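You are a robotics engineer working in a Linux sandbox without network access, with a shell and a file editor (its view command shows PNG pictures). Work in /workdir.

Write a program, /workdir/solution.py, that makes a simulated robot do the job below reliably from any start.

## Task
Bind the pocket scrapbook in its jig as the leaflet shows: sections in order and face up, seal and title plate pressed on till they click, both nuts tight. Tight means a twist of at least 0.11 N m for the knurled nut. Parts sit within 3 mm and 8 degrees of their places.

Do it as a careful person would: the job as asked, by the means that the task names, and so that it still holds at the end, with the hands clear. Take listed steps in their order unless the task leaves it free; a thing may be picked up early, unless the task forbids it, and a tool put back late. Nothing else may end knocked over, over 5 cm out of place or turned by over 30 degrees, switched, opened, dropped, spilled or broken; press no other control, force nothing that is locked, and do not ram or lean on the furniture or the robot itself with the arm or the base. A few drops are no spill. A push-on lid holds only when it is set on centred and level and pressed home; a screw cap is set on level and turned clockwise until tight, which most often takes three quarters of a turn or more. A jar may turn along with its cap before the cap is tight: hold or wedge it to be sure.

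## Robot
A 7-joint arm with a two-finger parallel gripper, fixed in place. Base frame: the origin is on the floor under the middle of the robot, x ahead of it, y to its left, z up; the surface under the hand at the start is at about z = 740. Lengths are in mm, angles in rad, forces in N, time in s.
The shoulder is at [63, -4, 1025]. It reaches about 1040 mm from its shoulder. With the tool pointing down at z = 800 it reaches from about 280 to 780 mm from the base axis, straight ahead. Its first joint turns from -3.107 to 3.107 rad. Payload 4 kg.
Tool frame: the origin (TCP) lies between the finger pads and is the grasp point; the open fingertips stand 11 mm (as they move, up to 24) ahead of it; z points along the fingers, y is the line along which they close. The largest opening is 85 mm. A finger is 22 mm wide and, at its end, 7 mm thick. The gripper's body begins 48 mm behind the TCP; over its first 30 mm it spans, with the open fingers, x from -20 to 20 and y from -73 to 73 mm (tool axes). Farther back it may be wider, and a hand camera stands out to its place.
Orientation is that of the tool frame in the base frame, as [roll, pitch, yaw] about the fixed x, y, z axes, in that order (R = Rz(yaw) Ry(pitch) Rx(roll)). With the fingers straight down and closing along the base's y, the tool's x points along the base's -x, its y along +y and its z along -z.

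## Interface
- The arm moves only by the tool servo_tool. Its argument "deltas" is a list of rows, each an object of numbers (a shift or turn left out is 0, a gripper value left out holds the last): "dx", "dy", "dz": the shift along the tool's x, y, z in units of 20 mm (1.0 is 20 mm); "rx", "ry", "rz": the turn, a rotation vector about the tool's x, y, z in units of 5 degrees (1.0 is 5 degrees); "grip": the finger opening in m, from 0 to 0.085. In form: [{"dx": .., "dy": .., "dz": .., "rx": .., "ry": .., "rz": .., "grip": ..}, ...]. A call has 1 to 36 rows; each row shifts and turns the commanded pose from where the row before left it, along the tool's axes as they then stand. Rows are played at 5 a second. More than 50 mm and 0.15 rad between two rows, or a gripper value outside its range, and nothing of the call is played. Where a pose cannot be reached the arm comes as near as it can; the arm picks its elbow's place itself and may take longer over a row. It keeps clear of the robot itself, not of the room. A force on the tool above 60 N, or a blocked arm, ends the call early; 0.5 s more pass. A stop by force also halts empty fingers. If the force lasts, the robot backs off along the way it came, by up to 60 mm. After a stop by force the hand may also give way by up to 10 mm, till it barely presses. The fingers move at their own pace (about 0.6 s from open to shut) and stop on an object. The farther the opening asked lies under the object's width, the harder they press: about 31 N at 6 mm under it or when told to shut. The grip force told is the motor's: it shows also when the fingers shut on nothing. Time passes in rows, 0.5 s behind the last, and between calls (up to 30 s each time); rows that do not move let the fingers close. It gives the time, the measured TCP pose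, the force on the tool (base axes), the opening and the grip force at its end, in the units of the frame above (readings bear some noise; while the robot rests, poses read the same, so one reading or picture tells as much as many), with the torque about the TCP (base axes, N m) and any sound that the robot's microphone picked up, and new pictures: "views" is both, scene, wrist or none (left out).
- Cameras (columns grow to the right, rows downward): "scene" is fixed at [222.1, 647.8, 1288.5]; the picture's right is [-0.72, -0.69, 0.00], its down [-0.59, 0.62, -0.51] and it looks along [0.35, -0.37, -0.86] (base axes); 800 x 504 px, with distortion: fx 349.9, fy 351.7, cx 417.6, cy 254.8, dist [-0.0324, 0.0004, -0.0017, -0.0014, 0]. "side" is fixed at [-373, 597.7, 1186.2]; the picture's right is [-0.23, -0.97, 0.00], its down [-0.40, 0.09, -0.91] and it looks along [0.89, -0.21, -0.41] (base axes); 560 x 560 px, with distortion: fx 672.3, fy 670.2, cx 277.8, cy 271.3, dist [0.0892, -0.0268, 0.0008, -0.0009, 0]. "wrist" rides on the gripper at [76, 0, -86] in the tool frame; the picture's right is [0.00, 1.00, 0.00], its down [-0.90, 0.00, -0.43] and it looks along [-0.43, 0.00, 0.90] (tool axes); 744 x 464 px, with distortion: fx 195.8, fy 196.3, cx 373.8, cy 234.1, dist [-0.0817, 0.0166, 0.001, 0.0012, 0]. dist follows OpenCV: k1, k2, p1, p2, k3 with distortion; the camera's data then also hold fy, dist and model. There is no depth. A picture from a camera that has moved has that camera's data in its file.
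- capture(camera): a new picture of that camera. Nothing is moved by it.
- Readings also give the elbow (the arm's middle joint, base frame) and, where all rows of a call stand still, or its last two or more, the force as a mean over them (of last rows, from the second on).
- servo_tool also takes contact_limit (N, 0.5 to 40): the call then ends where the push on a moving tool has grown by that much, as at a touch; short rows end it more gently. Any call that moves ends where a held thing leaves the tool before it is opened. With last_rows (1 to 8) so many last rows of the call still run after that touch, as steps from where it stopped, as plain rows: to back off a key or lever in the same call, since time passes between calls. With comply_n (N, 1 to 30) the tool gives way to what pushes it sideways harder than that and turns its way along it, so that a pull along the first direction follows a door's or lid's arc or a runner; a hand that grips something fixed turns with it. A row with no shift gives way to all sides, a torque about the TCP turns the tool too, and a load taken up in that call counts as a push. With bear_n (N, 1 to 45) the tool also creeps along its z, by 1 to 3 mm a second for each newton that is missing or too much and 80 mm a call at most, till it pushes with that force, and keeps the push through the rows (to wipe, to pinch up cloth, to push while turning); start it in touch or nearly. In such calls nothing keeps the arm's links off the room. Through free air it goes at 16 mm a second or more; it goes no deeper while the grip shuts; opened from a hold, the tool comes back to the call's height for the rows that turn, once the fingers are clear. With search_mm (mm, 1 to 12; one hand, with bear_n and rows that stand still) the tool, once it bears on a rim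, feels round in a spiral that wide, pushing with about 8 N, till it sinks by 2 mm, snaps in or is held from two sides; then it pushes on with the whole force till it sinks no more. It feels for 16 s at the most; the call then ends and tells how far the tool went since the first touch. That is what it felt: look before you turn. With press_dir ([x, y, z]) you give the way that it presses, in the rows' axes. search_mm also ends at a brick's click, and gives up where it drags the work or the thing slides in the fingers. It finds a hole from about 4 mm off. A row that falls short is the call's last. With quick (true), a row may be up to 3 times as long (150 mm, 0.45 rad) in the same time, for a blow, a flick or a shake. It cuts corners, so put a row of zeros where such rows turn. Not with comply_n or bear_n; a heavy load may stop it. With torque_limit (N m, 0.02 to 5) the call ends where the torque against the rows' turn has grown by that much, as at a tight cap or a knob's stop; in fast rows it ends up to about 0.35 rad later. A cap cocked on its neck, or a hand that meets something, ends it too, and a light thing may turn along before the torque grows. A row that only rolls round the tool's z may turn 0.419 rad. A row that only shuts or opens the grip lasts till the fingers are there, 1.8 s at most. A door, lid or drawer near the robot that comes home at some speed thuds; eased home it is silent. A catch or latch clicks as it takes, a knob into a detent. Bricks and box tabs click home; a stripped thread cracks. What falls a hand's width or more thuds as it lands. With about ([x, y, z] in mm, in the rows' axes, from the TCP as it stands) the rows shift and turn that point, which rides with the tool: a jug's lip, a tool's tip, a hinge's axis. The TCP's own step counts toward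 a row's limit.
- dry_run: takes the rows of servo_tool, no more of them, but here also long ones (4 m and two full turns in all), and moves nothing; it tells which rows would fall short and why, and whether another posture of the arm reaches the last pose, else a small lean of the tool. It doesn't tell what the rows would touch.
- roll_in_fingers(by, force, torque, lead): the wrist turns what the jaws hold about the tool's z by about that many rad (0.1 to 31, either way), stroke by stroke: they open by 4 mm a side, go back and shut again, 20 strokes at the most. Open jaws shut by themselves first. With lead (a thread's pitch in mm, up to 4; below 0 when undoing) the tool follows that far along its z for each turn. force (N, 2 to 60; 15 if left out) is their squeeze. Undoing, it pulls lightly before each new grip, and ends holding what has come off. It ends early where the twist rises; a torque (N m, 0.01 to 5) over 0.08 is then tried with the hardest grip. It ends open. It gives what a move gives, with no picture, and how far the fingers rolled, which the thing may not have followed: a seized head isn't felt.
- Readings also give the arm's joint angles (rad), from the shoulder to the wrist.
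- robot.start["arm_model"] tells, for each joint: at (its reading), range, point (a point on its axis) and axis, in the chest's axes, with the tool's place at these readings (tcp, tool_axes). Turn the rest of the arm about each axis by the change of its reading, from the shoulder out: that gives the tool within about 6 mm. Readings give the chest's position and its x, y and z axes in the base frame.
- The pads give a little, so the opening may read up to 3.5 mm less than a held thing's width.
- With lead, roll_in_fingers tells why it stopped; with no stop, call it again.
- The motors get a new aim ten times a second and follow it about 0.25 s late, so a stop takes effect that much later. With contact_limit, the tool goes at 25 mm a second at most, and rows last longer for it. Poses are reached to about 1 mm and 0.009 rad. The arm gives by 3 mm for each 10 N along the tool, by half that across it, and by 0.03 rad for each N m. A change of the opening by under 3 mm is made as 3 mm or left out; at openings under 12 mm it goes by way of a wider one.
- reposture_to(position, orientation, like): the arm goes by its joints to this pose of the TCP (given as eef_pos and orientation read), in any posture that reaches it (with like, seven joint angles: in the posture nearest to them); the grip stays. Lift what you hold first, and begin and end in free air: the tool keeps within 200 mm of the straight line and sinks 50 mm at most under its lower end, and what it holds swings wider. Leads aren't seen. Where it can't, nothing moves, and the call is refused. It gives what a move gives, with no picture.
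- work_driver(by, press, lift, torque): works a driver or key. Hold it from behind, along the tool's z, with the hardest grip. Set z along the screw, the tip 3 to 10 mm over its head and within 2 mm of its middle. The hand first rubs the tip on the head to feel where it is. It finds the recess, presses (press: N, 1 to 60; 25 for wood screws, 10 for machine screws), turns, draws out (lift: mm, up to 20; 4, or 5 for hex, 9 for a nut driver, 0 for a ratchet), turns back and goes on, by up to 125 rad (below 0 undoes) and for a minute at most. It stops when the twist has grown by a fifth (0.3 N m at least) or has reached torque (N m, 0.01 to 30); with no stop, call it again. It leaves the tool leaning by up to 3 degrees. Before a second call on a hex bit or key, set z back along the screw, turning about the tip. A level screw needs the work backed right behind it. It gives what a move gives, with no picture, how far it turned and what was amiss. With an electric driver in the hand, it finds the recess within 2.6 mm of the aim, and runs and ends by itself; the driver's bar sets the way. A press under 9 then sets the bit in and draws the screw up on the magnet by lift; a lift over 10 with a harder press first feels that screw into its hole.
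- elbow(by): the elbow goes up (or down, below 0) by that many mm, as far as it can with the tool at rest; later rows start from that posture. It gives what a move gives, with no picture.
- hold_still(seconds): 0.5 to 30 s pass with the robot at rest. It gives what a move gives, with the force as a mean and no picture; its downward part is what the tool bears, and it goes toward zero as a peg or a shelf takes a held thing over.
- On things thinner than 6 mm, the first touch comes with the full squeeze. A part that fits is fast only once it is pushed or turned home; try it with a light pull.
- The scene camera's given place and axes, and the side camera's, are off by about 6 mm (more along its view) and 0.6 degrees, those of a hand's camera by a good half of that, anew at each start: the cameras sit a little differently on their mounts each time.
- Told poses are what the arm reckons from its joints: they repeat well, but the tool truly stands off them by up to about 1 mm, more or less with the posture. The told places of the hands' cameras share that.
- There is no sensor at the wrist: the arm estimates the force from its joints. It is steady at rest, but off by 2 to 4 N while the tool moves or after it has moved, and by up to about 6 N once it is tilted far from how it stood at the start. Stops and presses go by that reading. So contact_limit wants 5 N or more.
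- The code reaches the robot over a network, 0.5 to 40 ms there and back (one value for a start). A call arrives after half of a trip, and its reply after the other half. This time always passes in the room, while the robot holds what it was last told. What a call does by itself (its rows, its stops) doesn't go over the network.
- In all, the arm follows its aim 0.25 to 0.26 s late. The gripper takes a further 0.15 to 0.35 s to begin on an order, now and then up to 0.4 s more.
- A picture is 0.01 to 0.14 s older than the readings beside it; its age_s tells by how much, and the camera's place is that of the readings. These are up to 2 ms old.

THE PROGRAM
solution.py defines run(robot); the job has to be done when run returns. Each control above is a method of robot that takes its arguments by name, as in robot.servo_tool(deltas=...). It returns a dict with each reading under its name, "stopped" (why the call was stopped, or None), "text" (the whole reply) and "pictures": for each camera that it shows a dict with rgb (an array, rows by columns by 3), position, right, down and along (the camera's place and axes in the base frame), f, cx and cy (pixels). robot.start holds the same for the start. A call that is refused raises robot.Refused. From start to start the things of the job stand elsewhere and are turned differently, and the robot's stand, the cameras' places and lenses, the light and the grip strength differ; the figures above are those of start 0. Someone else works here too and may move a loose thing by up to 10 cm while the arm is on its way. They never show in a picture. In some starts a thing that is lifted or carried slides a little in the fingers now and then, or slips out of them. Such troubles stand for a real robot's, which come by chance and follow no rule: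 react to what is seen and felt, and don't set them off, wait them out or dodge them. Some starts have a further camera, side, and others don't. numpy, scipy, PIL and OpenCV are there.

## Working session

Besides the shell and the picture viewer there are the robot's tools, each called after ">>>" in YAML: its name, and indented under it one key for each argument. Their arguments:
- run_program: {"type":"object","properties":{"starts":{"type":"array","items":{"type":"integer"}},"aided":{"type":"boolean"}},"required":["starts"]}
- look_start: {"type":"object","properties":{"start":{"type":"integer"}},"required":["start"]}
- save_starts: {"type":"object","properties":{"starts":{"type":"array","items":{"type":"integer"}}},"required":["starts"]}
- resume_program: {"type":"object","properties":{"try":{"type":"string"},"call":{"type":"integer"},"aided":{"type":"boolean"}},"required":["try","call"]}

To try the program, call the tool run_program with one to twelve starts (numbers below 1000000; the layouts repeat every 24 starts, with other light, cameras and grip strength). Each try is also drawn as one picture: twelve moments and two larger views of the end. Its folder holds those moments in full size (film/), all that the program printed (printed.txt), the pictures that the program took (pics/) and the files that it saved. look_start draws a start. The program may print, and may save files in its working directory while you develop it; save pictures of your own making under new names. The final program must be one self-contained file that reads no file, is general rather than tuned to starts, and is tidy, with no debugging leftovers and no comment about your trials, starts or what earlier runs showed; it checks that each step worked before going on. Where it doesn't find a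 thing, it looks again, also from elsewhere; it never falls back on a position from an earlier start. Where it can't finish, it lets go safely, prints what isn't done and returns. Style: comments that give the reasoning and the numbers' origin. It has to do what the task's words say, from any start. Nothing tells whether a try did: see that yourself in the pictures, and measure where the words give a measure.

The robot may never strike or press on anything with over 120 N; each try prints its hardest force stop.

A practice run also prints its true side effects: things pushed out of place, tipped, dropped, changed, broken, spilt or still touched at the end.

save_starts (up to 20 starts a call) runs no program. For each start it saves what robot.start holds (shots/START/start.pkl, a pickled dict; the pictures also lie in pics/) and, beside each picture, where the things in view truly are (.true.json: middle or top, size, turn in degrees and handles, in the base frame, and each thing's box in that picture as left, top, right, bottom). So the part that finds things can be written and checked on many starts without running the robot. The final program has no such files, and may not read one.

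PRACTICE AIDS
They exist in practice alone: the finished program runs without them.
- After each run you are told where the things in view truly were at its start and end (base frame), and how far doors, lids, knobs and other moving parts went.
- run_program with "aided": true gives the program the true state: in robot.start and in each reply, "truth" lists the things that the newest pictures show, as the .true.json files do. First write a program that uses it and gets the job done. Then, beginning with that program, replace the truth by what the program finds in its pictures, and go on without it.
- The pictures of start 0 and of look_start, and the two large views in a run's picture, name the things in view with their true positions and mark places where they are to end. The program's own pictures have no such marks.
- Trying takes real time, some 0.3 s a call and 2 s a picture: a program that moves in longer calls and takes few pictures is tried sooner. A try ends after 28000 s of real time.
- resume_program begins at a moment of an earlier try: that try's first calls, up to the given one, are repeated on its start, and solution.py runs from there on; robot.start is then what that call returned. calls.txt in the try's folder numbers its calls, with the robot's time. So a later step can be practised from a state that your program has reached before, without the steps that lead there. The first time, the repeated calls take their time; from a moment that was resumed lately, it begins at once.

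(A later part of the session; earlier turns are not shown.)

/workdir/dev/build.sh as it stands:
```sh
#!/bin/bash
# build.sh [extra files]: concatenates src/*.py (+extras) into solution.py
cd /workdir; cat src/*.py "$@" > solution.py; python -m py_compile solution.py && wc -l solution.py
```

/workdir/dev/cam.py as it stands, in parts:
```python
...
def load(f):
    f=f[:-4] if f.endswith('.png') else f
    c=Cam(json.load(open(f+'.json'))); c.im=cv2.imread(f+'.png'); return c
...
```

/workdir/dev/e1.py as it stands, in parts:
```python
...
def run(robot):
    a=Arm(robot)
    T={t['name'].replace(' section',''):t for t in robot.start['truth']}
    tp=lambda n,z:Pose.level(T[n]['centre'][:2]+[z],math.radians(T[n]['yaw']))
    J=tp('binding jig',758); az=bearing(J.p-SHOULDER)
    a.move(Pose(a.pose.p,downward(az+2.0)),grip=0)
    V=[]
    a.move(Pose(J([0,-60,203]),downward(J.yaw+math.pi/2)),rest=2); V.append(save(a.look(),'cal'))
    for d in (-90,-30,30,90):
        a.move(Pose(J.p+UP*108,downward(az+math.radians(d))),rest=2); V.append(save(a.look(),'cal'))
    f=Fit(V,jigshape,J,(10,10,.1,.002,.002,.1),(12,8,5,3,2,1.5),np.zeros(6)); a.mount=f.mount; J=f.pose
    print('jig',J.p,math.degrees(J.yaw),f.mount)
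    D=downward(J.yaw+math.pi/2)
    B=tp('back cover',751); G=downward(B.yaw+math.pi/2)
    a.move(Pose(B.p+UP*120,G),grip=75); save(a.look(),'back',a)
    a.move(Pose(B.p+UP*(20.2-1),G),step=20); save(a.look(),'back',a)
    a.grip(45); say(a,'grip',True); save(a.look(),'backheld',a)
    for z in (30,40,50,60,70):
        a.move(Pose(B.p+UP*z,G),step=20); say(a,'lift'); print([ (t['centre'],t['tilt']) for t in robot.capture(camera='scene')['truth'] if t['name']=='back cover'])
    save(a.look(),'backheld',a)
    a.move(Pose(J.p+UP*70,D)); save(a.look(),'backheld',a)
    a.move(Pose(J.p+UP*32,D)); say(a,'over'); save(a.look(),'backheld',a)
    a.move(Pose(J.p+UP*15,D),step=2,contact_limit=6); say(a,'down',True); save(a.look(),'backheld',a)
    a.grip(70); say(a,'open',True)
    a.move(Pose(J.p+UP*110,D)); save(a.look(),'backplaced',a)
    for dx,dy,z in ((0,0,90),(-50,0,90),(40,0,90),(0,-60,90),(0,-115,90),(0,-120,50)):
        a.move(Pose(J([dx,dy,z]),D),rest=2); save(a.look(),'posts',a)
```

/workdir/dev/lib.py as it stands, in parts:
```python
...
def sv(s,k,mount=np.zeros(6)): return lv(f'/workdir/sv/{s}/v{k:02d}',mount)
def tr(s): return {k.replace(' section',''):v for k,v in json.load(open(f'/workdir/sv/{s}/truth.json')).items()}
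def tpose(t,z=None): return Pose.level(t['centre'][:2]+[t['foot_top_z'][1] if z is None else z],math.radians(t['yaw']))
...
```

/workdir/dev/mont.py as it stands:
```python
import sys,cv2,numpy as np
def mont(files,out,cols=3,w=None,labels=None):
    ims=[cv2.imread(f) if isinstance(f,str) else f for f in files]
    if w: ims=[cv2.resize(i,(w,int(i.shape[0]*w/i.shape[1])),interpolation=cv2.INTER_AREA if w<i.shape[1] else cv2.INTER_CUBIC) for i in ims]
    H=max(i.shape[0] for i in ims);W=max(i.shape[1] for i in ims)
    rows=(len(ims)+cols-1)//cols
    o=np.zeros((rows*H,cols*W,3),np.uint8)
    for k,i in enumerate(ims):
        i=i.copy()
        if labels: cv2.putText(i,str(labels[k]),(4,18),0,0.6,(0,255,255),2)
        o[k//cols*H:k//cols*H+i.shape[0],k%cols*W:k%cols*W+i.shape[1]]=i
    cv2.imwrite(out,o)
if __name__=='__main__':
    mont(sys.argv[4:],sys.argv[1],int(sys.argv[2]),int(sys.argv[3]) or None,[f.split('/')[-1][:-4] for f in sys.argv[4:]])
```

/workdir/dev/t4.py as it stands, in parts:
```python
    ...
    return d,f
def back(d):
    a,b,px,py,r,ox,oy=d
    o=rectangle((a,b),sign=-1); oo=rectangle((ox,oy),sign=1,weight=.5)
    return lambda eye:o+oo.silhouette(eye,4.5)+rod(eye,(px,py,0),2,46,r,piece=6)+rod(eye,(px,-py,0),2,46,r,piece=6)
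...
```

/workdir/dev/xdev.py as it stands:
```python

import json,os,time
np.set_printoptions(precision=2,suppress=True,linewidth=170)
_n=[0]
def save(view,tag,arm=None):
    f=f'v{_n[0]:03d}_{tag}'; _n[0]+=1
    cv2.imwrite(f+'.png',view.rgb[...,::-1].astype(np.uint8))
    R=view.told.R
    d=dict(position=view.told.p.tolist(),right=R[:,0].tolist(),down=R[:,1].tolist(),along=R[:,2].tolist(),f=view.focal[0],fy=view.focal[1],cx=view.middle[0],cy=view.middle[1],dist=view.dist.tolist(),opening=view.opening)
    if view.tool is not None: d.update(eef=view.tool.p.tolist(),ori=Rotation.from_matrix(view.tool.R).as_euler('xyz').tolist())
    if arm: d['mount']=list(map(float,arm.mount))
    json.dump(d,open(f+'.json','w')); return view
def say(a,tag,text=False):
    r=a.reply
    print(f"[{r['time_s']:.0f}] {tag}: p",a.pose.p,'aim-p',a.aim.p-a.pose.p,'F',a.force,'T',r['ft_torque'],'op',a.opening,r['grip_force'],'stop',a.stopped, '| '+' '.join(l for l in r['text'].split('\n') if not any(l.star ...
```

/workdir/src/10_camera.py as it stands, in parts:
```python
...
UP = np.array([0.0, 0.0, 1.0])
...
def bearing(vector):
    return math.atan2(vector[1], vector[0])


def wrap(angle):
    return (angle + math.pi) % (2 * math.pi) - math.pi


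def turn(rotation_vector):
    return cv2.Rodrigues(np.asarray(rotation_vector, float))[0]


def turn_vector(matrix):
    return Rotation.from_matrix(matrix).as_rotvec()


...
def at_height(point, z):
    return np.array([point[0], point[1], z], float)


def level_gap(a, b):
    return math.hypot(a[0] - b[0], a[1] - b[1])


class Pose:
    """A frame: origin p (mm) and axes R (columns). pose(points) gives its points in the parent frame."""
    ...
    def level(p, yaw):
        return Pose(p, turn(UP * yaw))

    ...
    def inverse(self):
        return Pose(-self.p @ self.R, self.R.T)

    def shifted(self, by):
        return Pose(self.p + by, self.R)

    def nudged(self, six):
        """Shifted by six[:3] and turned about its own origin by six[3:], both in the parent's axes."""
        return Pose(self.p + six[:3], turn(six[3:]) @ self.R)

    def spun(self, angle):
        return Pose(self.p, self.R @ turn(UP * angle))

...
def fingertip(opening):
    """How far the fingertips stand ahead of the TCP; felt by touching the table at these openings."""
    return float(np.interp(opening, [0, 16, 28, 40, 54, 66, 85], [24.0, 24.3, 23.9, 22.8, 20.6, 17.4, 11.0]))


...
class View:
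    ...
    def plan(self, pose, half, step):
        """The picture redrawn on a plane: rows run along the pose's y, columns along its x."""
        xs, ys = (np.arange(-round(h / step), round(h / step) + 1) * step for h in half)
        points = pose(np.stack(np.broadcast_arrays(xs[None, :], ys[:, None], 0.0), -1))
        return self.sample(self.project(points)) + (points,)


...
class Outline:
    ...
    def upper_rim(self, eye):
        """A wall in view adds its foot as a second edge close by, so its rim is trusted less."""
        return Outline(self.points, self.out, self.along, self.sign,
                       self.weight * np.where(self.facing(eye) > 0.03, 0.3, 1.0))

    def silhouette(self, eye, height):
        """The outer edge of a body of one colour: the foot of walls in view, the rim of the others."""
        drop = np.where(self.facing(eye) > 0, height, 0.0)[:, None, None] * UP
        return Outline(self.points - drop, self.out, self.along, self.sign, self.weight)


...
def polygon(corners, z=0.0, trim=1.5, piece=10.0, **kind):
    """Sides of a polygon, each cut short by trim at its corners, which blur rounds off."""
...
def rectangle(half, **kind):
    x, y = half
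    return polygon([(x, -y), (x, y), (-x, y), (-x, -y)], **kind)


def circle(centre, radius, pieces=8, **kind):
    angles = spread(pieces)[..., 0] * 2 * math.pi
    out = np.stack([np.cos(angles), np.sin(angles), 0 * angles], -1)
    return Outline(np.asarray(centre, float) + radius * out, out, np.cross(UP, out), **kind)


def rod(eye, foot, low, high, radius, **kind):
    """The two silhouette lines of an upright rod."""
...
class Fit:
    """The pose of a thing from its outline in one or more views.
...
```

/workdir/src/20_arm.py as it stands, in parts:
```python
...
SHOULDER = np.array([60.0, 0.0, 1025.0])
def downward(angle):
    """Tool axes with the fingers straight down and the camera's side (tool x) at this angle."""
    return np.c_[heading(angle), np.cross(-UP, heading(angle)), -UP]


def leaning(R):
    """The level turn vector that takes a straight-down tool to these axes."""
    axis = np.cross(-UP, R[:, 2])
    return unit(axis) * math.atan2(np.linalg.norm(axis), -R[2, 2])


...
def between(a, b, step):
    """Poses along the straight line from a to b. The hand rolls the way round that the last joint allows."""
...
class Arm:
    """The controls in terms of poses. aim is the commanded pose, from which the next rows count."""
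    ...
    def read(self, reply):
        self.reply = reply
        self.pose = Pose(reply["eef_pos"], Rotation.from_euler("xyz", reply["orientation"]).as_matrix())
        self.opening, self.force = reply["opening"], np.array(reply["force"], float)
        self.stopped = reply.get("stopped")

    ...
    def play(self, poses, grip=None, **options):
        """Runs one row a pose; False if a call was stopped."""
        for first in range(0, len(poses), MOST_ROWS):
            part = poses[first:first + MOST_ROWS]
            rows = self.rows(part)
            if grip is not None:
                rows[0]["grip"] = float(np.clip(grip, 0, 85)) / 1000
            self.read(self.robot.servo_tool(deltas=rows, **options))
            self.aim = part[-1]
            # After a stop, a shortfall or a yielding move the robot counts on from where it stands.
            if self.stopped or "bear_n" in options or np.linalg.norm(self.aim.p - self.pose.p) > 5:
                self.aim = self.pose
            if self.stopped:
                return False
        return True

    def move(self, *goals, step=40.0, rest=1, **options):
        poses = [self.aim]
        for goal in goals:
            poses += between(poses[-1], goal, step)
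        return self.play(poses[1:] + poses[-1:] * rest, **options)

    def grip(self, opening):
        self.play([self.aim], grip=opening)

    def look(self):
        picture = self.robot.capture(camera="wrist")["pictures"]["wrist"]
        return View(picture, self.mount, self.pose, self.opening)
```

View /workdir/view/a.png

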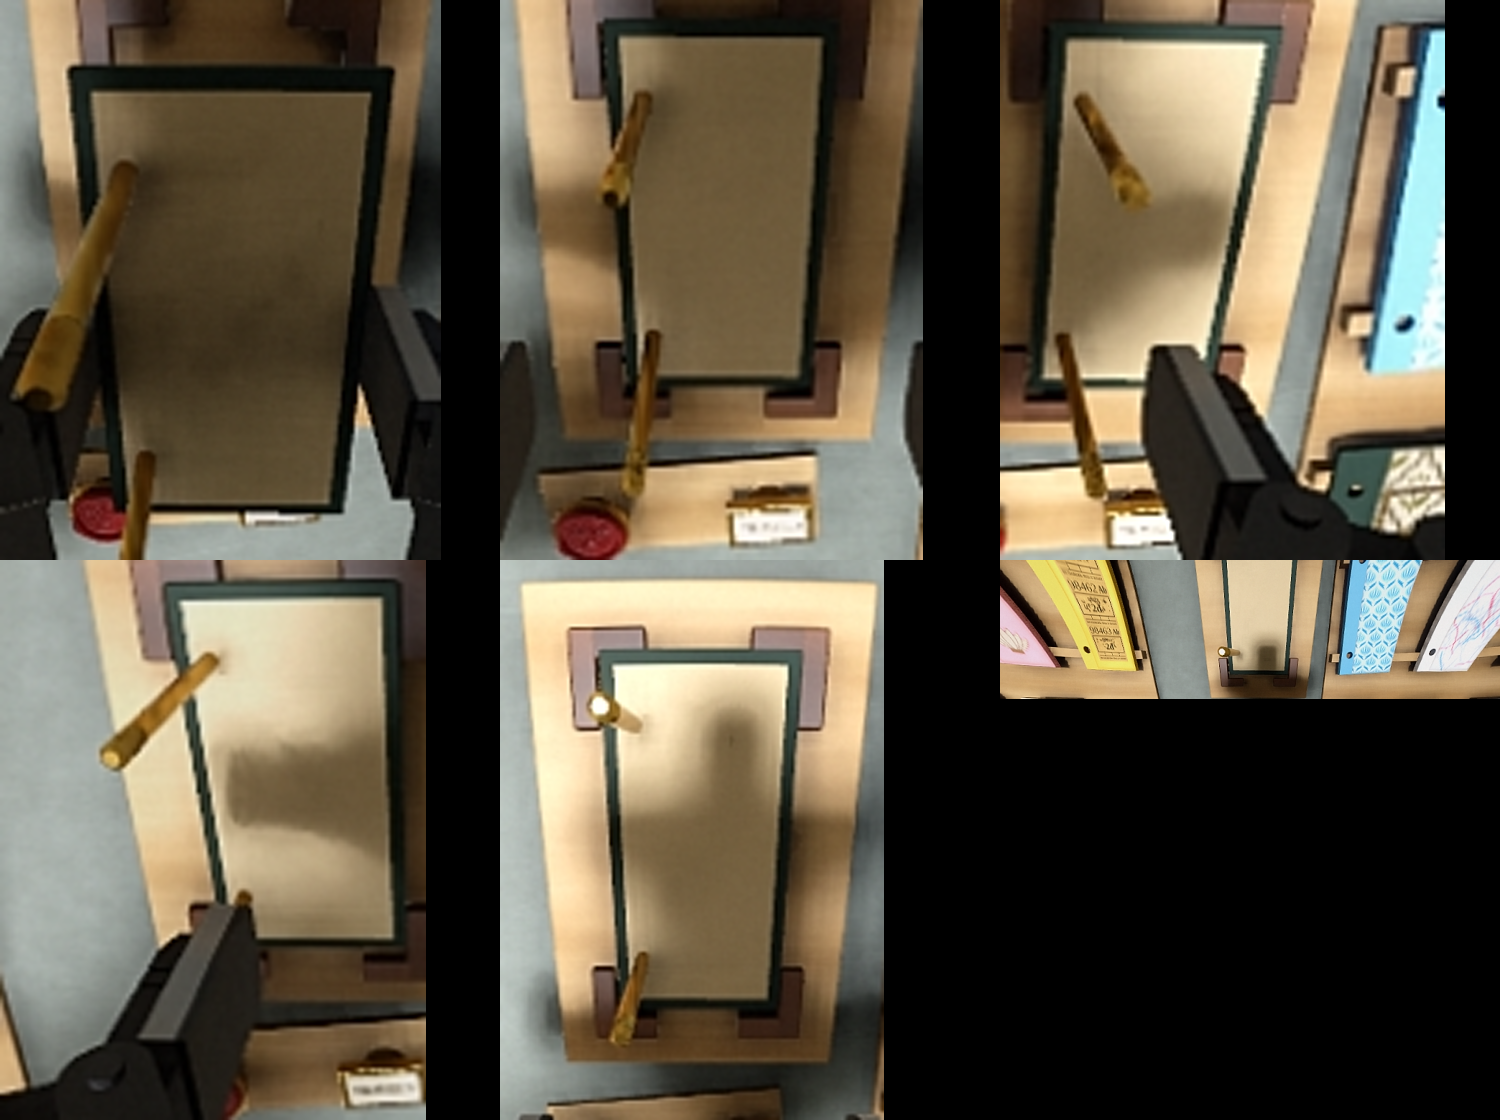

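```bash
cd /workdir/dev; sed -i 's/o=rectangle((a,b),sign=-1); oo=rectangle((ox,oy),sign=1,weight=.5)/o=R((a,b),(25,51),sign=-1); oo=R((ox,oy),(28,54),sign=1,weight=.5)/' t4.py; sed -i 's/^def back(d):/def R(h,h0,**k):\n    o=rectangle(h0,**k); o.points=o.points*[h[0]\/h0[0],h[1]\/h0[1],1]; return o\ndef back(d):/' t4.py; python t4.py
```

```text
[ 24.12  50.07 -19.11  35.     2.36  27.95  53.79] [426.03 473.82 764.98] [ 2.58 -0.21 -0.31] 0.8644704496214798
[ 24.07  49.98 -19.3   34.82   2.44  27.83  53.68] [268.94 340.82 755.84] [-0.06  0.16 -3.04] 0.9276046574268597
7 [ 2.21  0.22 13.16] [ 0.01  0.08 -0.16] 0.9194464729226661 [0.05 0.11 0.21]
8 [ 2.13  0.38 13.46] [-0.09  0.   -0.1 ] 0.9036898656910716 [0.05 0.11 0.21]
9 [ 2.03  0.49 13.18] [-0.08  0.09 -0.1 ] 0.9091143844004214 [0.05 0.11 0.21]
10 [ 2.31  0.24 12.85] [-0.   -0.18 -0.1 ] 0.8382659557500551 [0.05 0.12 0.21]
11 [ 2.17  0.28 12.94] [ 0.11 -0.3  -0.02] 0.7933787896707487 [0.05 0.12 0.23]
```

```bash
cd /workdir; python - <<'EOF'
s=open('src/20_arm.py').read()
old=s[s.index("            self.aim = part[-1]\n"):s.index("            if self.stopped:\n                return False")]
new='''            self.aim = self.commanded([self.aim] + part, options)
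'''
s=s.replace(old,new)
s=s.replace('''    def move(self''','''    def commanded(self, poses, options):
        """Where the robot counts on from after a call along these poses."""
        if self.stopped and "row's line" in self.stopped:
            path = [pose for a, b in zip(poses, poses[1:]) for pose in between(a, b, 0.2)]
            return min(path, key=lambda pose: np.linalg.norm(pose.p - self.pose.p))
        if self.stopped or "bear_n" in options or np.linalg.norm(poses[-1].p - self.pose.p) > 5:
            return self.pose
        return poses[-1]

    def move(self''')
open('src/20_arm.py','w').write(s)
EOF
cat > src/30_parts.py <<'EOF'


# ---------------------------------------------------------------- the parts
# Each part's frame lies in the middle of its top face: x across the book, away from the spine, y along the spine.

TABLE, RAILS, JIG_TOP = 740.0, 751.0, 758.0
POSTS = np.array([(-19.0, 35.0, 0.0), (-19.0, -35.0, 0.0)])
POST_HEIGHT = 63.0  # over the back cover's underside
BRACKET_HEIGHT = 5.0

JIG_PLATE = rectangle((50, 75), piece=15)
_corner = ((28.6, 54.7), (14.7, 54.7), (14.7, 62.7), (36.6, 62.7), (36.6, 36.7), (28.6, 36.7))
_brackets = [polygon([(sx * x, sy * y) for x, y in _corner], z=BRACKET_HEIGHT, sign=1) for sx in (-1, 1) for sy in (-1, 1)]
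JIG_BRACKETS = sum(_brackets[1:], _brackets[0])


def jig_shape(eye):
    return JIG_BRACKETS.silhouette(eye, BRACKET_HEIGHT) + JIG_PLATE.upper_rim(eye)


def posts_shape(eye, low=2.0, high=55.0):
    return rod(eye, POSTS[0], low, high, 2.4, piece=5) + rod(eye, POSTS[1], low, high, 2.4, piece=5)


def back_shape(eye):
    return rectangle((24, 50), sign=-1) + rectangle((27.9, 53.8), sign=1, weight=0.5).silhouette(eye, 4.5) + posts_shape(eye)


def holes(x, radius=2.9):
    return circle((x, 35, 0), radius, 4) + circle((x, -35, 0), radius, 4)


def section_shape(eye):
    return rectangle((27, 53)).upper_rim(eye) + holes(-19)


def front_shape(eye):
    return rectangle((28, 54)).upper_rim(eye) + holes(-19)


def strip_shape(eye):
    return rectangle((8, 51)).upper_rim(eye) + holes(0)
EOF
cat > dev/e3.py <<'EOF'
FLIP=np.array([[0,1,0],[1,0,0],[0,0,-1.]])
def setup(robot):
    a=Arm(robot)
    T={t['name'].replace(' section',''):t for t in robot.start['truth']}
    tp=lambda n,z:Pose.level(T[n]['centre'][:2]+[z],math.radians(T[n]['yaw']))
    J=tp('binding jig',758); az=bearing(J.p-SHOULDER)
    a.move(Pose(a.pose.p,downward(az+2.0)),grip=0)
    V=[]
    a.move(Pose(J([0,-60,203]),downward(J.yaw+math.pi/2)),rest=2); V.append(a.look())
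    for d in (-90,-30,30,90):
        a.move(Pose(J.p+UP*108,downward(az+math.radians(d))),rest=2); V.append(a.look())
    f=Fit(V,jig_shape,J,(10,10,.1,.002,.002,.1),(12,8,5,3,2,1.5),np.zeros(6)); a.mount=f.mount
    print('jig',f.pose.p,math.degrees(f.pose.yaw),list(f.mount))
    return a,tp,f.pose
def tru(a,n):
    for t in a.robot.capture(camera='scene')['truth']+a.robot.capture(camera='wrist')['truth']:
        if t['name'].startswith(n): return t['centre'],t['yaw'],t['tilt']
def pick(a,P,shape,w,t,tag,depth=2):
    for k in range(3):
        hand=Pose([0,0,fingertip(w)-depth-t],FLIP); G=P@hand.inverse()
        a.move(Pose(at_height(a.aim.p,max(a.aim.p[2],860)),a.aim.R),G.shifted(UP*90),grip=w+18); a.move(G.shifted(UP*40))
        P=Fit([save(a.look(),tag,a)],shape,P,(4,4,.5,.005,.005,.1),(8,5,3,2,1.5)).pose; G=P@hand.inverse()
        a.move(G,step=20); a.grip(max(w-10,0)); say(a,'grip '+tag)
        if a.move(G.shifted(UP*90),step=20): break
        say(a,'LOST')
    return inhand(a,hand,shape,tag)
def inhand(a,hand,shape,tag):
    f=Fit([save(a.look(),tag+'held',a)],shape,a.pose@hand,(2,2,1,.03,.03,.03)); h=a.pose.inverse()@f.pose
    print('  inhand',h.p,np.degrees(turn_vector(hand.R.T@h.R)),round(f.support,2)); return h
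def run(robot):
    a,tp,J=setup(robot)
    h=pick(a,tp('back cover',755.5),back_shape,56,4.5,'back')
    G=J.shifted(UP*4.5)@h.inverse()
    a.move(G.shifted(J.R@[0,-110,60])); v=save(a.look(),'jig',a); J2=Fit([v],jig_shape,J,(2,2,.1,.002,.002,.1)).pose; print(J2.p,math.degrees(J2.yaw))
    a.move(G.shifted(UP*12)); h=inhand(a,h,back_shape,'back'); G=J.shifted(UP*4.5)@h.inverse()
    a.move(G.shifted(UP*9)); say(a,'over')
    a.move(G.shifted(-UP*3),step=2,contact_limit=6); say(a,'down'); print('bottom',(a.pose@h).p[2]-4.5)
    a.grip(72); V=[]
    for d in ((0,0,70),(-40,0,70),(0,-60,70),(40,-60,70)):
        a.move(G.shifted(J.R@d),rest=2); V.append(save(a.look(),'posts',a))
    for vv in [[v] for v in V]+[V]:
        f=Fit(vv,back_shape,J.shifted(UP*4.5),(2,2,2,.05,.05,.05)); print('cover',f.pose.p,np.degrees(turn_vector(f.pose.R)),f.pose(POSTS+UP*58.5).ravel(),round(f.support,2))
    B=f.pose; print(tru(a,'back'))
    h=pick(a,tp('music',755),section_shape,54,4,'music')
    for d in ((0,0),(1,0),(-1,0),(0,1),(0,-1),(1.6,0),(-1.6,0),(0,1.6),(0,-1.6),(2.3,0),(0,2.3)):
        goal=lambda z:Pose.level(B([0,0,58.5])+J.R@[d[0],d[1],z+4],B.yaw)@h.inverse()
        a.move(goal(20)); h=inhand(a,h,section_shape,'music'); a.move(goal(3)); e=J.R.T@((a.pose@h).p-B([0,0,58.5]))
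        a.move(goal(-12),step=2,contact_limit=5); e2=J.R.T@((a.pose@h).p-B([0,0,58.5]))
        print(d,'before',e,'after',e2-[0,0,4],'F',a.force,bool(a.stopped))
        a.move(goal(20),step=6)
    print(tru(a,'back'))
EOF
dev/build.sh dev/xdev.py dev/e3.py
```

```text
531 solution.py
```

>>> run_program:
  starts: [0]
  aided: true

```text
start 0: the program ran to its end; ended at 117 s after 99 calls; force stops 0; side effects: none; picture: runs/013_start0/film.png
truly, at the start (base frame, mm): binding jig middle [425.0, 470.0, 751.0], turned 0.0 degrees; back cover middle [269.0, 339.0, 783.0], turned -3.0 degrees; road map section middle [617.0, 479.0, 753.0], turned 1.0 degrees; marbled section middle [93.0, 348.0, 753.0], turned -2.0 degrees; ledger section middle [625.0, 340.0, 753.0], turned 5.0 degrees; bus ticket section middle [276.0, 479.0, 753.0], turned -4.0 degrees; postage section middle [705.0, 484.0, 753.0], turned 1.0 degrees; music section middle [181.0, 344.0, 753.0], turned -2.0 degrees; blue patterned section middle [529.0, 474.0, 753.0], turned 5.0 degrees; moth section middle [100.0, 488.0, 753.0], turned -4.0 degrees; dictionary section middle [713.0, 345.0, 753.0], turned 1.0 degrees; shell section middle [188.0, 484.0, 753.0], turned -2.0 degrees; front cover middle [537.0, 335.0, 753.0], turned 3.0 degrees; brass spine strip middle [409.0, 598.0, 752.0], turned 82.0 degrees; bee seal medallion middle [380.0, 349.0, 754.0], turned 5.0 degrees; title plate middle [443.0, 355.0, 753.0], turned 5.0 degrees
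truly, at the end (base frame, mm): binding jig middle [425.0, 470.0, 751.0], turned 0.0 degrees; back cover middle [425.0, 470.0, 790.0], turned 0.0 degrees; road map section middle [617.0, 479.0, 753.0], turned 1.0 degrees; marbled section middle [93.0, 348.0, 753.0], turned -2.0 degrees; ledger section middle [625.0, 340.0, 753.0], turned 5.0 degrees; bus ticket section middle [276.0, 479.0, 753.0], turned -4.0 degrees; postage section middle [705.0, 484.0, 753.0], turned 1.0 degrees; music section middle [247.0, 377.0, 753.0], turned -3.0 degrees; blue patterned section middle [529.0, 474.0, 753.0], turned 5.0 degrees; moth section middle [100.0, 488.0, 753.0], turned -4.0 degrees; dictionary section middle [713.0, 345.0, 753.0], turned 1.0 degrees; shell section middle [188.0, 484.0, 753.0], turned -2.0 degrees; front cover middle [537.0, 335.0, 753.0], turned 3.0 degrees; brass spine strip middle [409.0, 598.0, 752.0], turned 82.0 degrees; bee seal medallion middle [380.0, 349.0, 754.0], turned 5.0 degrees; title plate middle [443.0, 355.0, 753.0], turned 5.0 degrees
, 0.07] op 56.0 28.3 stop stopped in row 6: the force on the tool changed by as much as was asked; the commanded pose now lies on the row's line, as far along as the tool got 
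bottom 760.6421703326006
cover [425.12 471.29 763.29] [-0.27 -0.01 -0.35] [406.33 506.69 821.62 405.9  436.69 821.96] 0.87
cover [424.89 471.1  763.88] [ 0.63  0.35 -0.02] [406.26 505.45 822.87 406.23 435.46 822.1 ] 0.86
cover [425.05 470.67 762.76] [ 0.02 -0.02 -0.14] [406.11 505.7  821.27 405.94 435.7  821.25] 0.88
cover [425.21 471.08 763.11] [-0.2  -0.02 -0.23] [406.34 506.36 821.49 406.05 436.36 821.72] 0.91
cover [425.11 470.98 762.94] [-0.31  0.03 -0.21] [406.27 506.37 821.25 406.02 436.37 821.64] 0.85
([425.0, 470.0, 790.0], 0.0, 0)
[45] grip music: p [181.5 344.5 770.5] aim-p [-0.22  0.55  0.42] F [-1.1  0.3  0.1] T [-0.15, -0.11, 0.02] op 54.0 28.0 stop None 
  inhand [ 1.94  0.25 13.35] [-0.59  0.58  0.12] 0.84
  inhand [-0.06  0.55 13.34] [3.21 1.28 3.17] 0.33
(0, 0) before [ 0.46 -0.73  6.67] after [ -0.61   0.39 -12.33] F [ 0.2 -0.3 -0.3] False
  inhand [ 0.37  1.14 13.66] [2.18 0.36 0.72] 0.42
(1, 0) before [0.86 0.36 6.39] after [  0.46   0.77 -13.31] F [-0.8 -0.6  0.2] False
  inhand [ 1.01  1.73 14.13] [ 1.4  -0.37 -0.36] 0.42
(-1, 0) before [-1.83  1.02  6.18] after [ -1.83   1.04 -13.32] F [ 0.3 -0.8  1.5] False
  inhand [-0.57  2.16 12.99] [-2.72 -0.4  -0.35] 0.48
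(0, 1) before [-0.39  1.78  5.81] after [ -1.49   1.99 -13.19] F [-0.1 -0.5  0. ] False
  inhand [ 0.78  3.66 13.35] [ 1.99 -0.1   1.01] 0.34
(0, -1) before [-2.08  0.28  5.31] after [ -2.28   0.5  -13.99] F [ 0.2 -1.6 -0.1] False
  inhand [ 1.08  3.66 14.08] [ 1.63 -0.84 -0.28] 0.34
(1.6, 0) before [-0.16  0.59  5.21] after [ -0.06   1.1  -14.59] F [ 0.  -1.3  0. ] False
  inhand [-1.13  6.15 14.32] [-1.27 -0.35  0.14] 0.48
(-1.6, 0) before [-3.04  0.6   4.67] after [ -2.84   0.52 -15.03] F [-0.8 -0.4  0.4] False
  inhand [ 1.22  6.67 14.37] [ 1.32 -0.53  0.15] 0.37
(0, 1.6) before [-1.41  2.95  4.07] after [ -1.61   2.07 -14.64] F [ 0.4 -0.7 -0.2] False
  inhand [ 0.79  7.63 13.22] [-2.04  0.15 -0.52] 0.49
(0, -1.6) before [-1.56 -1.18  3.92] after [ -1.46  -0.94 -14.98] F [ 0.6 -1.   0.6] False
  inhand [ 0.26  7.01 12.86] [0.39 0.6  0.26] 0.32
(2.3, 0) before [0.45 0.31 3.98] after [  0.75   0.32 -15.32] F [ 0.6 -1.4  0.2] False
  inhand [ 2.4   7.54 13.33] [ 1.63 -0.04  0.99] 0.39
(0, 2.3) before [-1.11  2.45  3.23] after [ -1.01   2.46 -15.87] F [1.5 0.3 0.3] False
([425.0, 470.0, 790.0], 0.0, 0)
```

```bash
cd /workdir; python - <<'EOF'
s=open('dev/e3.py').read()
s=s.replace("def run(robot):","""def fetch(a,n,shape,w,t,over,depth=2):
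    for k in range(4):
        if k: a.move(Pose(at_height(a.aim.p,900),a.aim.R))
        c,yaw,tilt=tru(a,n); z=c[2]+t/2 if n!='back' else c[2]-27.5
        h=pick(a,Pose.level(c[:2]+[z],math.radians(yaw)),shape,w,t,n,depth if z>750 else -.5)
        if a.move(over@h.inverse()): return h
        say(a,'LOST carry',True)
def run(robot):""")
s=s.replace("h=pick(a,tp('music',755),section_shape,54,4,'music')","h=fetch(a,'music',section_shape,54,4,B.shifted(UP*85))")
s=s.replace("h=pick(a,tp('back cover',755.5),back_shape,56,4.5,'back')","h=fetch(a,'back',back_shape,56,4.5,J.shifted(UP*60))")
s=s.replace("a.move(goal(20)); h=inhand","a.move(goal(20)); assert a.opening>50; h=inhand")
open('dev/e3.py','w').write(s)
EOF
dev/build.sh dev/xdev.py dev/e3.py
```

```text
538 solution.py
```

>>> run_program:
  starts: [0]
  aided: true

```text
start 0: the program ran to its end; ended at 113 s after 105 calls; force stops 0; side effects: tj cream is still touched; picture: runs/014_start0/film.png
truly, at the start (base frame, mm): binding jig middle [425.0, 470.0, 751.0], turned 0.0 degrees; back cover middle [269.0, 339.0, 783.0], turned -3.0 degrees; road map section middle [617.0, 479.0, 753.0], turned 1.0 degrees; marbled section middle [93.0, 348.0, 753.0], turned -2.0 degrees; ledger section middle [625.0, 340.0, 753.0], turned 5.0 degrees; bus ticket section middle [276.0, 479.0, 753.0], turned -4.0 degrees; postage section middle [705.0, 484.0, 753.0], turned 1.0 degrees; music section middle [181.0, 344.0, 753.0], turned -2.0 degrees; blue patterned section middle [529.0, 474.0, 753.0], turned 5.0 degrees; moth section middle [100.0, 488.0, 753.0], turned -4.0 degrees; dictionary section middle [713.0, 345.0, 753.0], turned 1.0 degrees; shell section middle [188.0,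 484.0, 753.0], turned -2.0 degrees; front cover middle [537.0, 335.0, 753.0], turned 3.0 degrees; brass spine strip middle [409.0, 598.0, 752.0], turned 82.0 degrees; bee seal medallion middle [380.0, 349.0, 754.0], turned 5.0 degrees; title plate middle [443.0, 355.0, 753.0], turned 5.0 degrees
truly, at the end (base frame, mm): binding jig middle [425.0, 470.0, 751.0], turned 0.0 degrees; back cover middle [425.0, 470.0, 790.0], turned 0.0 degrees; road map section middle [617.0, 479.0, 753.0], turned 1.0 degrees; marbled section middle [93.0, 348.0, 753.0], turned -2.0 degrees; ledger section middle [625.0, 340.0, 753.0], turned 5.0 degrees; bus ticket section middle [276.0, 479.0, 753.0], turned -4.0 degrees; postage section middle [705.0, 484.0, 753.0], turned 1.0 degrees; music section middle [424.0, 472.0, 841.0], turned 0.0 degrees; blue patterned section middle [529.0, 474.0, 753.0], turned 5.0 degrees; moth section middle [100.0, 488.0, 753.0], turned -4.0 degrees; dictionary section middle [713.0, 345.0, 753.0], turned 1.0 degrees; shell section middle [188.0, 484.0, 753.0], turned -2.0 degrees; front cover middle [537.0, 335.0, 753.0], turned 3.0 degrees; brass spine strip middle [409.0, 598.0, 752.0], turned 82.0 degrees; bee seal medallion middle [380.0, 349.0, 754.0], turned 5.0 degrees; title plate middle [443.0, 355.0, 753.0], turned 5.0 degrees
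-0.7  1.6] T [0.05, -0.08, 0.03] op 56.0 28.7 stop stopped in row 5: the force on the tool changed by as much as was asked; the commanded pose now lies on the row's line, as far along as the tool got 
bottom 761.475717999398
cover [425.47 471.58 763.53] [ 0.05 -0.15 -0.15] [406.41 506.58 822.01 406.23 436.58 821.95] 0.88
cover [425.11 471.53 763.91] [ 0.01  0.29 -0.07] [406.44 506.54 822.51 406.36 436.54 822.5 ] 0.85
cover [425.51 471.3  762.94] [-0.22 -0.05  0.06] [406.42 506.5  821.28 406.5  436.5  821.55] 0.87
cover [425.73 471.12 762.64] [-0.04  0.16 -0.19] [407.01 506.23 821.17 406.78 436.23 821.22] 0.9
cover [425.52 471.22 762.67] [-0.18 -0.15 -0.02] [406.37 506.42 821.01 406.35 436.42 821.23] 0.84
([425.0, 470.0, 790.0], 0.0, 0)
[47] grip music: p [181.8 344.4 770.3] aim-p [-0.58  0.5   0.44] F [ 0.  -0.1  0.8] T [-0.08, 0.0, -0.05] op 54.0 27.5 stop None 
  inhand [ 1.75  0.62 13.16] [-0.45  0.23  0.49] 0.86
  inhand [ 2.24  0.82 12.37] [ 0.64  0.95 -0.26] 0.87
(0, 0) before [0.36 0.39 6.57] after [  0.06   0.41 -13.13] F [-0.5 -0.2 -0.2] False
  inhand [ 2.41  0.63 12.76] [-0.13  0.35  0.18] 0.86
(1, 0) before [1.23 0.07 5.88] after [  0.83   0.61 -13.11] F [-1.1 -0.5 -0.9] False
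  inhand [ 2.43  0.68 12.62] [-0.18 -0.34  0.01] 0.81
(-1, 0) before [-0.51 -0.07  6.12] after [ -0.92   0.54 -13.67] F [-0.6 -1.2  0.2] False
  inhand [ 2.26  0.65 13.05] [-0.16  0.37 -0.1 ] 0.83
(0, 1) before [0.16 1.13 6.12] after [  0.04   1.55 -14.08] F [-0.3 -1.1 -0.7] False
  inhand [ 2.22  0.79 12.81] [ 0.04  0.03 -0.02] 0.86
(0, -1) before [-0.63 -0.51  5.86] after [ -0.61  -0.37 -13.93] F [-0.8 -0.5  0.5] False
  inhand [ 1.95  0.35 12.75] [-0.06  0.33 -0.02] 0.86
(1.6, 0) before [0.84 0.22 4.9 ] after [  0.74   0.14 -14.4 ] F [ 0.3 -0.2  0. ] False
  inhand [ 2.3   0.95 11.64] [ 0.67  0.22 -0.2 ] 0.81
(-1.6, 0) before [-2.26  0.02  6.82] after [-2.26  0.12  2.82] F [ 0.5 -0.6  1.4] True
  inhand [ 2.17  0.81 12.17] [-0.75  0.7   0.2 ] 0.78
(0, 1.6) before [-1.3   1.34  6.94] after [-1.3   1.42  2.73] F [0.6 0.1 0.3] True
  inhand [ 1.86  0.77 12.19] [-0.02  0.14 -0.13] 0.88
(0, -1.6) before [-0.85 -1.36  6.41] after [-0.65 -1.57  2.  ] F [ 0.4 -1.1  1. ] True
  inhand [ 2.15  0.7  12.1 ] [-0.13  0.01  0.06] 0.77
(2.3, 0) before [0.66 0.23 6.99] after [  0.86   0.45 -12.31] F [1.4 0.  0.2] False
  inhand [ 2.25  0.61 12.06] [ 0.14  0.35 -0.08] 0.84
(0, 2.3) before [-0.69  3.25  6.64] after [-0.79  3.15  2.64] F [1.4 0.  1.6] True
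([425.0, 470.0, 790.0], 0.0, 0)
```

```bash
cd /workdir/dev
cat > t5.py <<'EOF'
from lib import *
M=json.load(open('mounts.json'));ims=[];L=[]
for s in range(24):
    t=tr(s)['back cover']; v=sv(s,10,np.array(M[str(s)])); J=tpose(tr(s)['binding jig'])
    if s in (8,11): J=J.spun(math.pi)
    p=Pose(t['centre'][:2]+[752],J.R); ims.append(v.plan(p,(90,90),.72)[0][::-1,:,::-1].clip(0,255).astype(np.uint8).copy()); L.append(f"{s} t{t['tilt']} z{t['foot_top_z'][0]:.0f}")
mont(ims,'/workdir/view/a.png',6,None,L)
EOF
python t5.py
```

```text
(no output)
```

View /workdir/view/a.png

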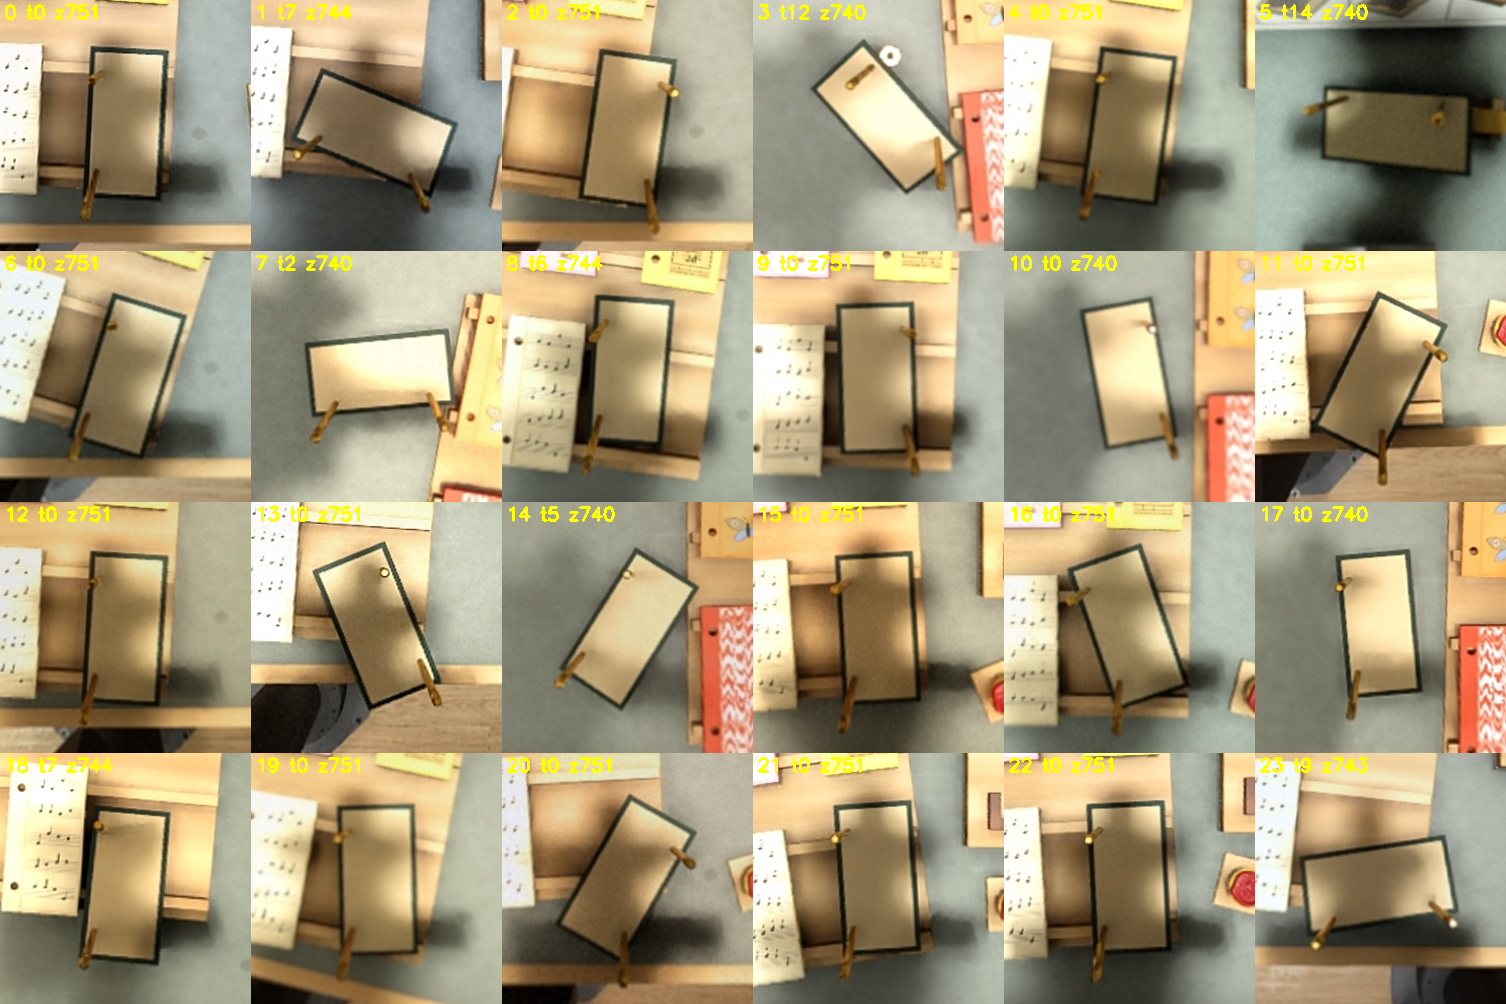

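```bash
cd /workdir/dev; cat > t6.py <<'EOF'
from lib import *
FLIP=np.array([[0,1,0],[1,0,0],[0,0,-1.]])
def need(P,roll=0,off=15,lim=727):
    for pitch in range(0,70,2):
        for s in (1,-1):
            for r in (roll,-roll):
                R=P.R@turn([0,math.radians(r),0])@turn([s*math.radians(pitch),0,0])@FLIP
                tip=P([0,-s*off*(pitch>0),-6]); w=tip-(309.5+20.6)*R[:,2]
                if np.linalg.norm(w-SHOULDER)<lim: return pitch*s
    return 99
for s in range(24):
    T=tr(s); J=tpose(T['binding jig']); J=J.spun(math.pi) if s in(8,11) else J
    o=[]
    for n,t in T.items():
        if n in('binding jig','back cover'): continue
        P=tpose(t)
        if need(P): o.append(f"{n[:4]} {need(P)}/{need(P,4)}"+(f"/rk{need(P.shifted(-P.R[:,0]*(95 if n[:2] in('po','di') else 0)))}" if n[:2] in('po','di') else ''))
    print(s,'jig r',round(level_gap(J.p,SHOULDER)),'ang',round(math.degrees(wrap(J.yaw+math.pi/2-bearing(J.p-SHOULDER)))),'az',round(math.degrees(bearing(J.p-SHOULDER))),'min r',round(min(level_gap(t['centre'],SHOULDER) for t in T.values())),' | '.join(o))
EOF
python t6.py
```

```text
0 jig r 595 ang 38 az 52 min r 350 road 2/0 | post 26/18/rk2 | dict 4/0/rk0
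1 jig r 595 ang 38 az 52 min r 394 road 8/4 | post 34/26/rk8 | dict 12/4/rk0
2 jig r 595 ang 38 az 52 min r 354 road 24/14 | ledg 4/0 | post 99/99/rk22 | dict 99/99/rk2
3 jig r 590 ang 12 az -57 min r 419 post 2/0/rk0
4 jig r 556 ang 42 az -42 min r 340 road 14/8 | post 42/34/rk12 | dict 18/10/rk0
5 jig r 553 ang 38 az 54 min r 372 road 2/0 | post 20/14/rk2 | bras -2/0
6 jig r 595 ang 38 az 52 min r 370 road 4/2 | post 22/16/rk4 | dict 2/0/rk0
7 jig r 605 ang 36 az 60 min r 394 road 6/2 | post 28/22/rk4 | dict 6/2/rk0 | bras -2/0
8 jig r 595 ang 30 az 59 min r 406 road 8/4 | post 30/24/rk6 | dict 8/2/rk0
9 jig r 593 ang 16 az 74 min r 477 road 2/0 | post 8/6/rk2 | bras 99/0
10 jig r 558 ang 19 az 26 min r 409 post 6/2/rk0
11 jig r 596 ang 33 az 55 min r 320 road 16/10 | post 99/99/rk14 | dict 99/99/rk0
12 jig r 495 ang 15 az 30 min r 333 post 4/2/rk0
13 jig r 582 ang 35 az 10 min r 350 road 8/4 | post 48/34/rk8 | dict 22/10/rk0
14 jig r 589 ang 11 az -56 min r 422 post 2/0/rk0
15 jig r 563 ang 22 az 68 min r 417 road 2/0 | post 12/8/rk2
16 jig r 540 ang 29 az 61 min r 375 
17 jig r 584 ang 27 az 63 min r 404 road 2/0 | post 18/14/rk2
18 jig r 627 ang -2 az 47 min r 509 bus  2/2 | post 2/2/rk0 | moth 16/12 | shel 6/4 | bras 99/6
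19 jig r 584 ang 43 az 16 min r 388 road 4/2 | post 22/16/rk2 | bras -16/-8
20 jig r 566 ang 34 az 56 min r 357 post 26/14/rk0 | dict 4/0/rk0
21 jig r 595 ang 38 az 52 min r 348 road 8/4 | post 40/30/rk8 | dict 16/6/rk0 | bras 99/0
22 jig r 595 ang 38 az 52 min r 361 post 18/12/rk0
23 jig r 602 ang -16 az 61 min r 420 moth 6/2 | bras 2/0
```

```bash
cd /workdir; python - <<'EOF'
s=open('src/20_arm.py').read()
s=s.replace('''        if self.stopped or "bear_n" in options or np.linalg.norm(poses[-1].p - self.pose.p) > 5:
            return self.pose
        return poses[-1]
''','''        last = poses[-1]
        if self.stopped or "bear_n" in options or np.linalg.norm(last.p - self.pose.p) > 5:
            return self.pose
        # The readings scatter about the commanded pose; leaning toward them keeps small errors from adding up.
        return last.nudged(0.4 * np.r_[self.pose.p - last.p, turn_vector(self.pose.R @ last.R.T)])
''')
s=s.replace('''    def grip(self''','''    def settle(self, goal, within=0.4):
        """The joints stick and come to rest up to 1 mm off, elsewhere after each new approach of 3 mm or more."""
        for _ in range(6):
            if not self.move(goal.shifted(3 * UP), goal):
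                return False
            twist = abs(turn_vector(self.pose.R @ goal.R.T)[2])
            if level_gap(self.pose.p, goal.p) + POST_SPAN / 2 * twist / 2 < within:
                break
        return True

    def grip(self''').replace("POST_SPAN / 2 * twist / 2","20 * twist")
open('src/20_arm.py','w').write(s)
s=open('dev/e3.py').read()
s=s[:s.index("def run(robot):")]
s=s.replace("def pick(a,P,shape,w,t,tag,depth=2):","def pick(a,P,shape,w,t,tag,depth=2,pitch=0):").replace("hand=Pose([0,0,fingertip(w)-depth-t],FLIP); G","hand=Pose([0,0,fingertip(w)])@Pose([0,0,0],turn([0,-pitch,0]))@Pose([0,0,-depth-t],FLIP); G")
s=s.replace("def fetch(a,n,shape,w,t,over,depth=2):","def fetch(a,n,shape,w,t,over,depth=2,pitch=0):").replace("depth if z>750 else -.5)","depth if z>750 else -.5,pitch)").replace("print('  inhand',h.p,np.degrees(turn_vector(hand.R.T@h.R)),round(f.support,2))","print('  inhand',h.p,np.degrees(turn_vector(hand.R.T@h.R)),round(f.support,2)) if f.support<.7 else 0").replace("; say(a,'grip '+tag)","")
open('dev/ex.py','w').write(s)
EOF
cat > dev/e4.py <<'EOF'
def run(robot):
    a,tp,J=setup(robot)
    h=fetch(a,'back',back_shape,56,4.5,J.shifted(UP*60))
    G=J.shifted(UP*4.5)@h.inverse()
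    a.move(G.shifted(UP*12)); h=inhand(a,h,back_shape,'back'); G=J.shifted(UP*4.5)@h.inverse()
    a.settle(G.shifted(UP*8))
    a.move(G.shifted(-UP*3),step=2,contact_limit=6); print('bottom',(a.pose@h).p[2]-4.5)
    a.grip(72); V=[]
    for d in ((0,0,70),(-40,0,70),(0,-60,70),(40,-60,70)):
        a.move(G.shifted(J.R@d),rest=2); V.append(save(a.look(),'posts',a))
    B=Fit(V,back_shape,J.shifted(UP*4.5),(2,2,2,.05,.05,.05)).pose
    tip=Pose.level(B([0,0,58.5]),B.yaw); z=762.5
    for n in ('road','marbled','ledger','bus','postage','music','blue','moth','dictionary','shell','front'):
        w,t,shape=(56,4.5,front_shape) if n=='front' else (54,4,section_shape)
        if n in('postage','road','dictionary'):
            S=tp('back cover',755)
            h=fetch(a,n,shape,w,t,S.shifted(UP*80),2,math.radians(30 if n=='postage' else 10)); print(n,'pitched',h.p,np.degrees(leaning(a.pose.R)))
            a.move(S.shifted(UP*8)@h.inverse(),step=20); a.move(S.shifted(-UP*2)@h.inverse(),step=2,contact_limit=6); a.grip(72); a.move(a.aim.shifted(UP*80)); print(tru(a,n))
        h=fetch(a,n,shape,w,t,tip.shifted(UP*25),1.5)
        h=inhand(a,h,shape,n); goal=lambda zz:Pose(at_height(tip.p,zz+t),tip.R)@h.inverse()
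        a.settle(goal(tip.p[2]+3)); e=J.R.T@((a.pose@h).p-tip.p)
        ok=a.move(goal(tip.p[2]-8),step=2,contact_limit=5)
        a.move(goal(z-2),step=5,contact_limit=6); print(n,e,ok,'bottom',round((a.pose@h).p[2]-t,1),'tips',round(a.pose.p[2]-fingertip(w),1),'stack',z)
        a.grip(72); a.move(Pose(at_height(a.aim.p,850),a.aim.R)); save(a.look(),'placed',a); print('   ',tru(a,n)); z+=t
    print('J',J.p,J.yaw,list(a.mount))
EOF
dev/build.sh dev/xdev.py dev/ex.py dev/e4.py
```

```text
553 solution.py
```

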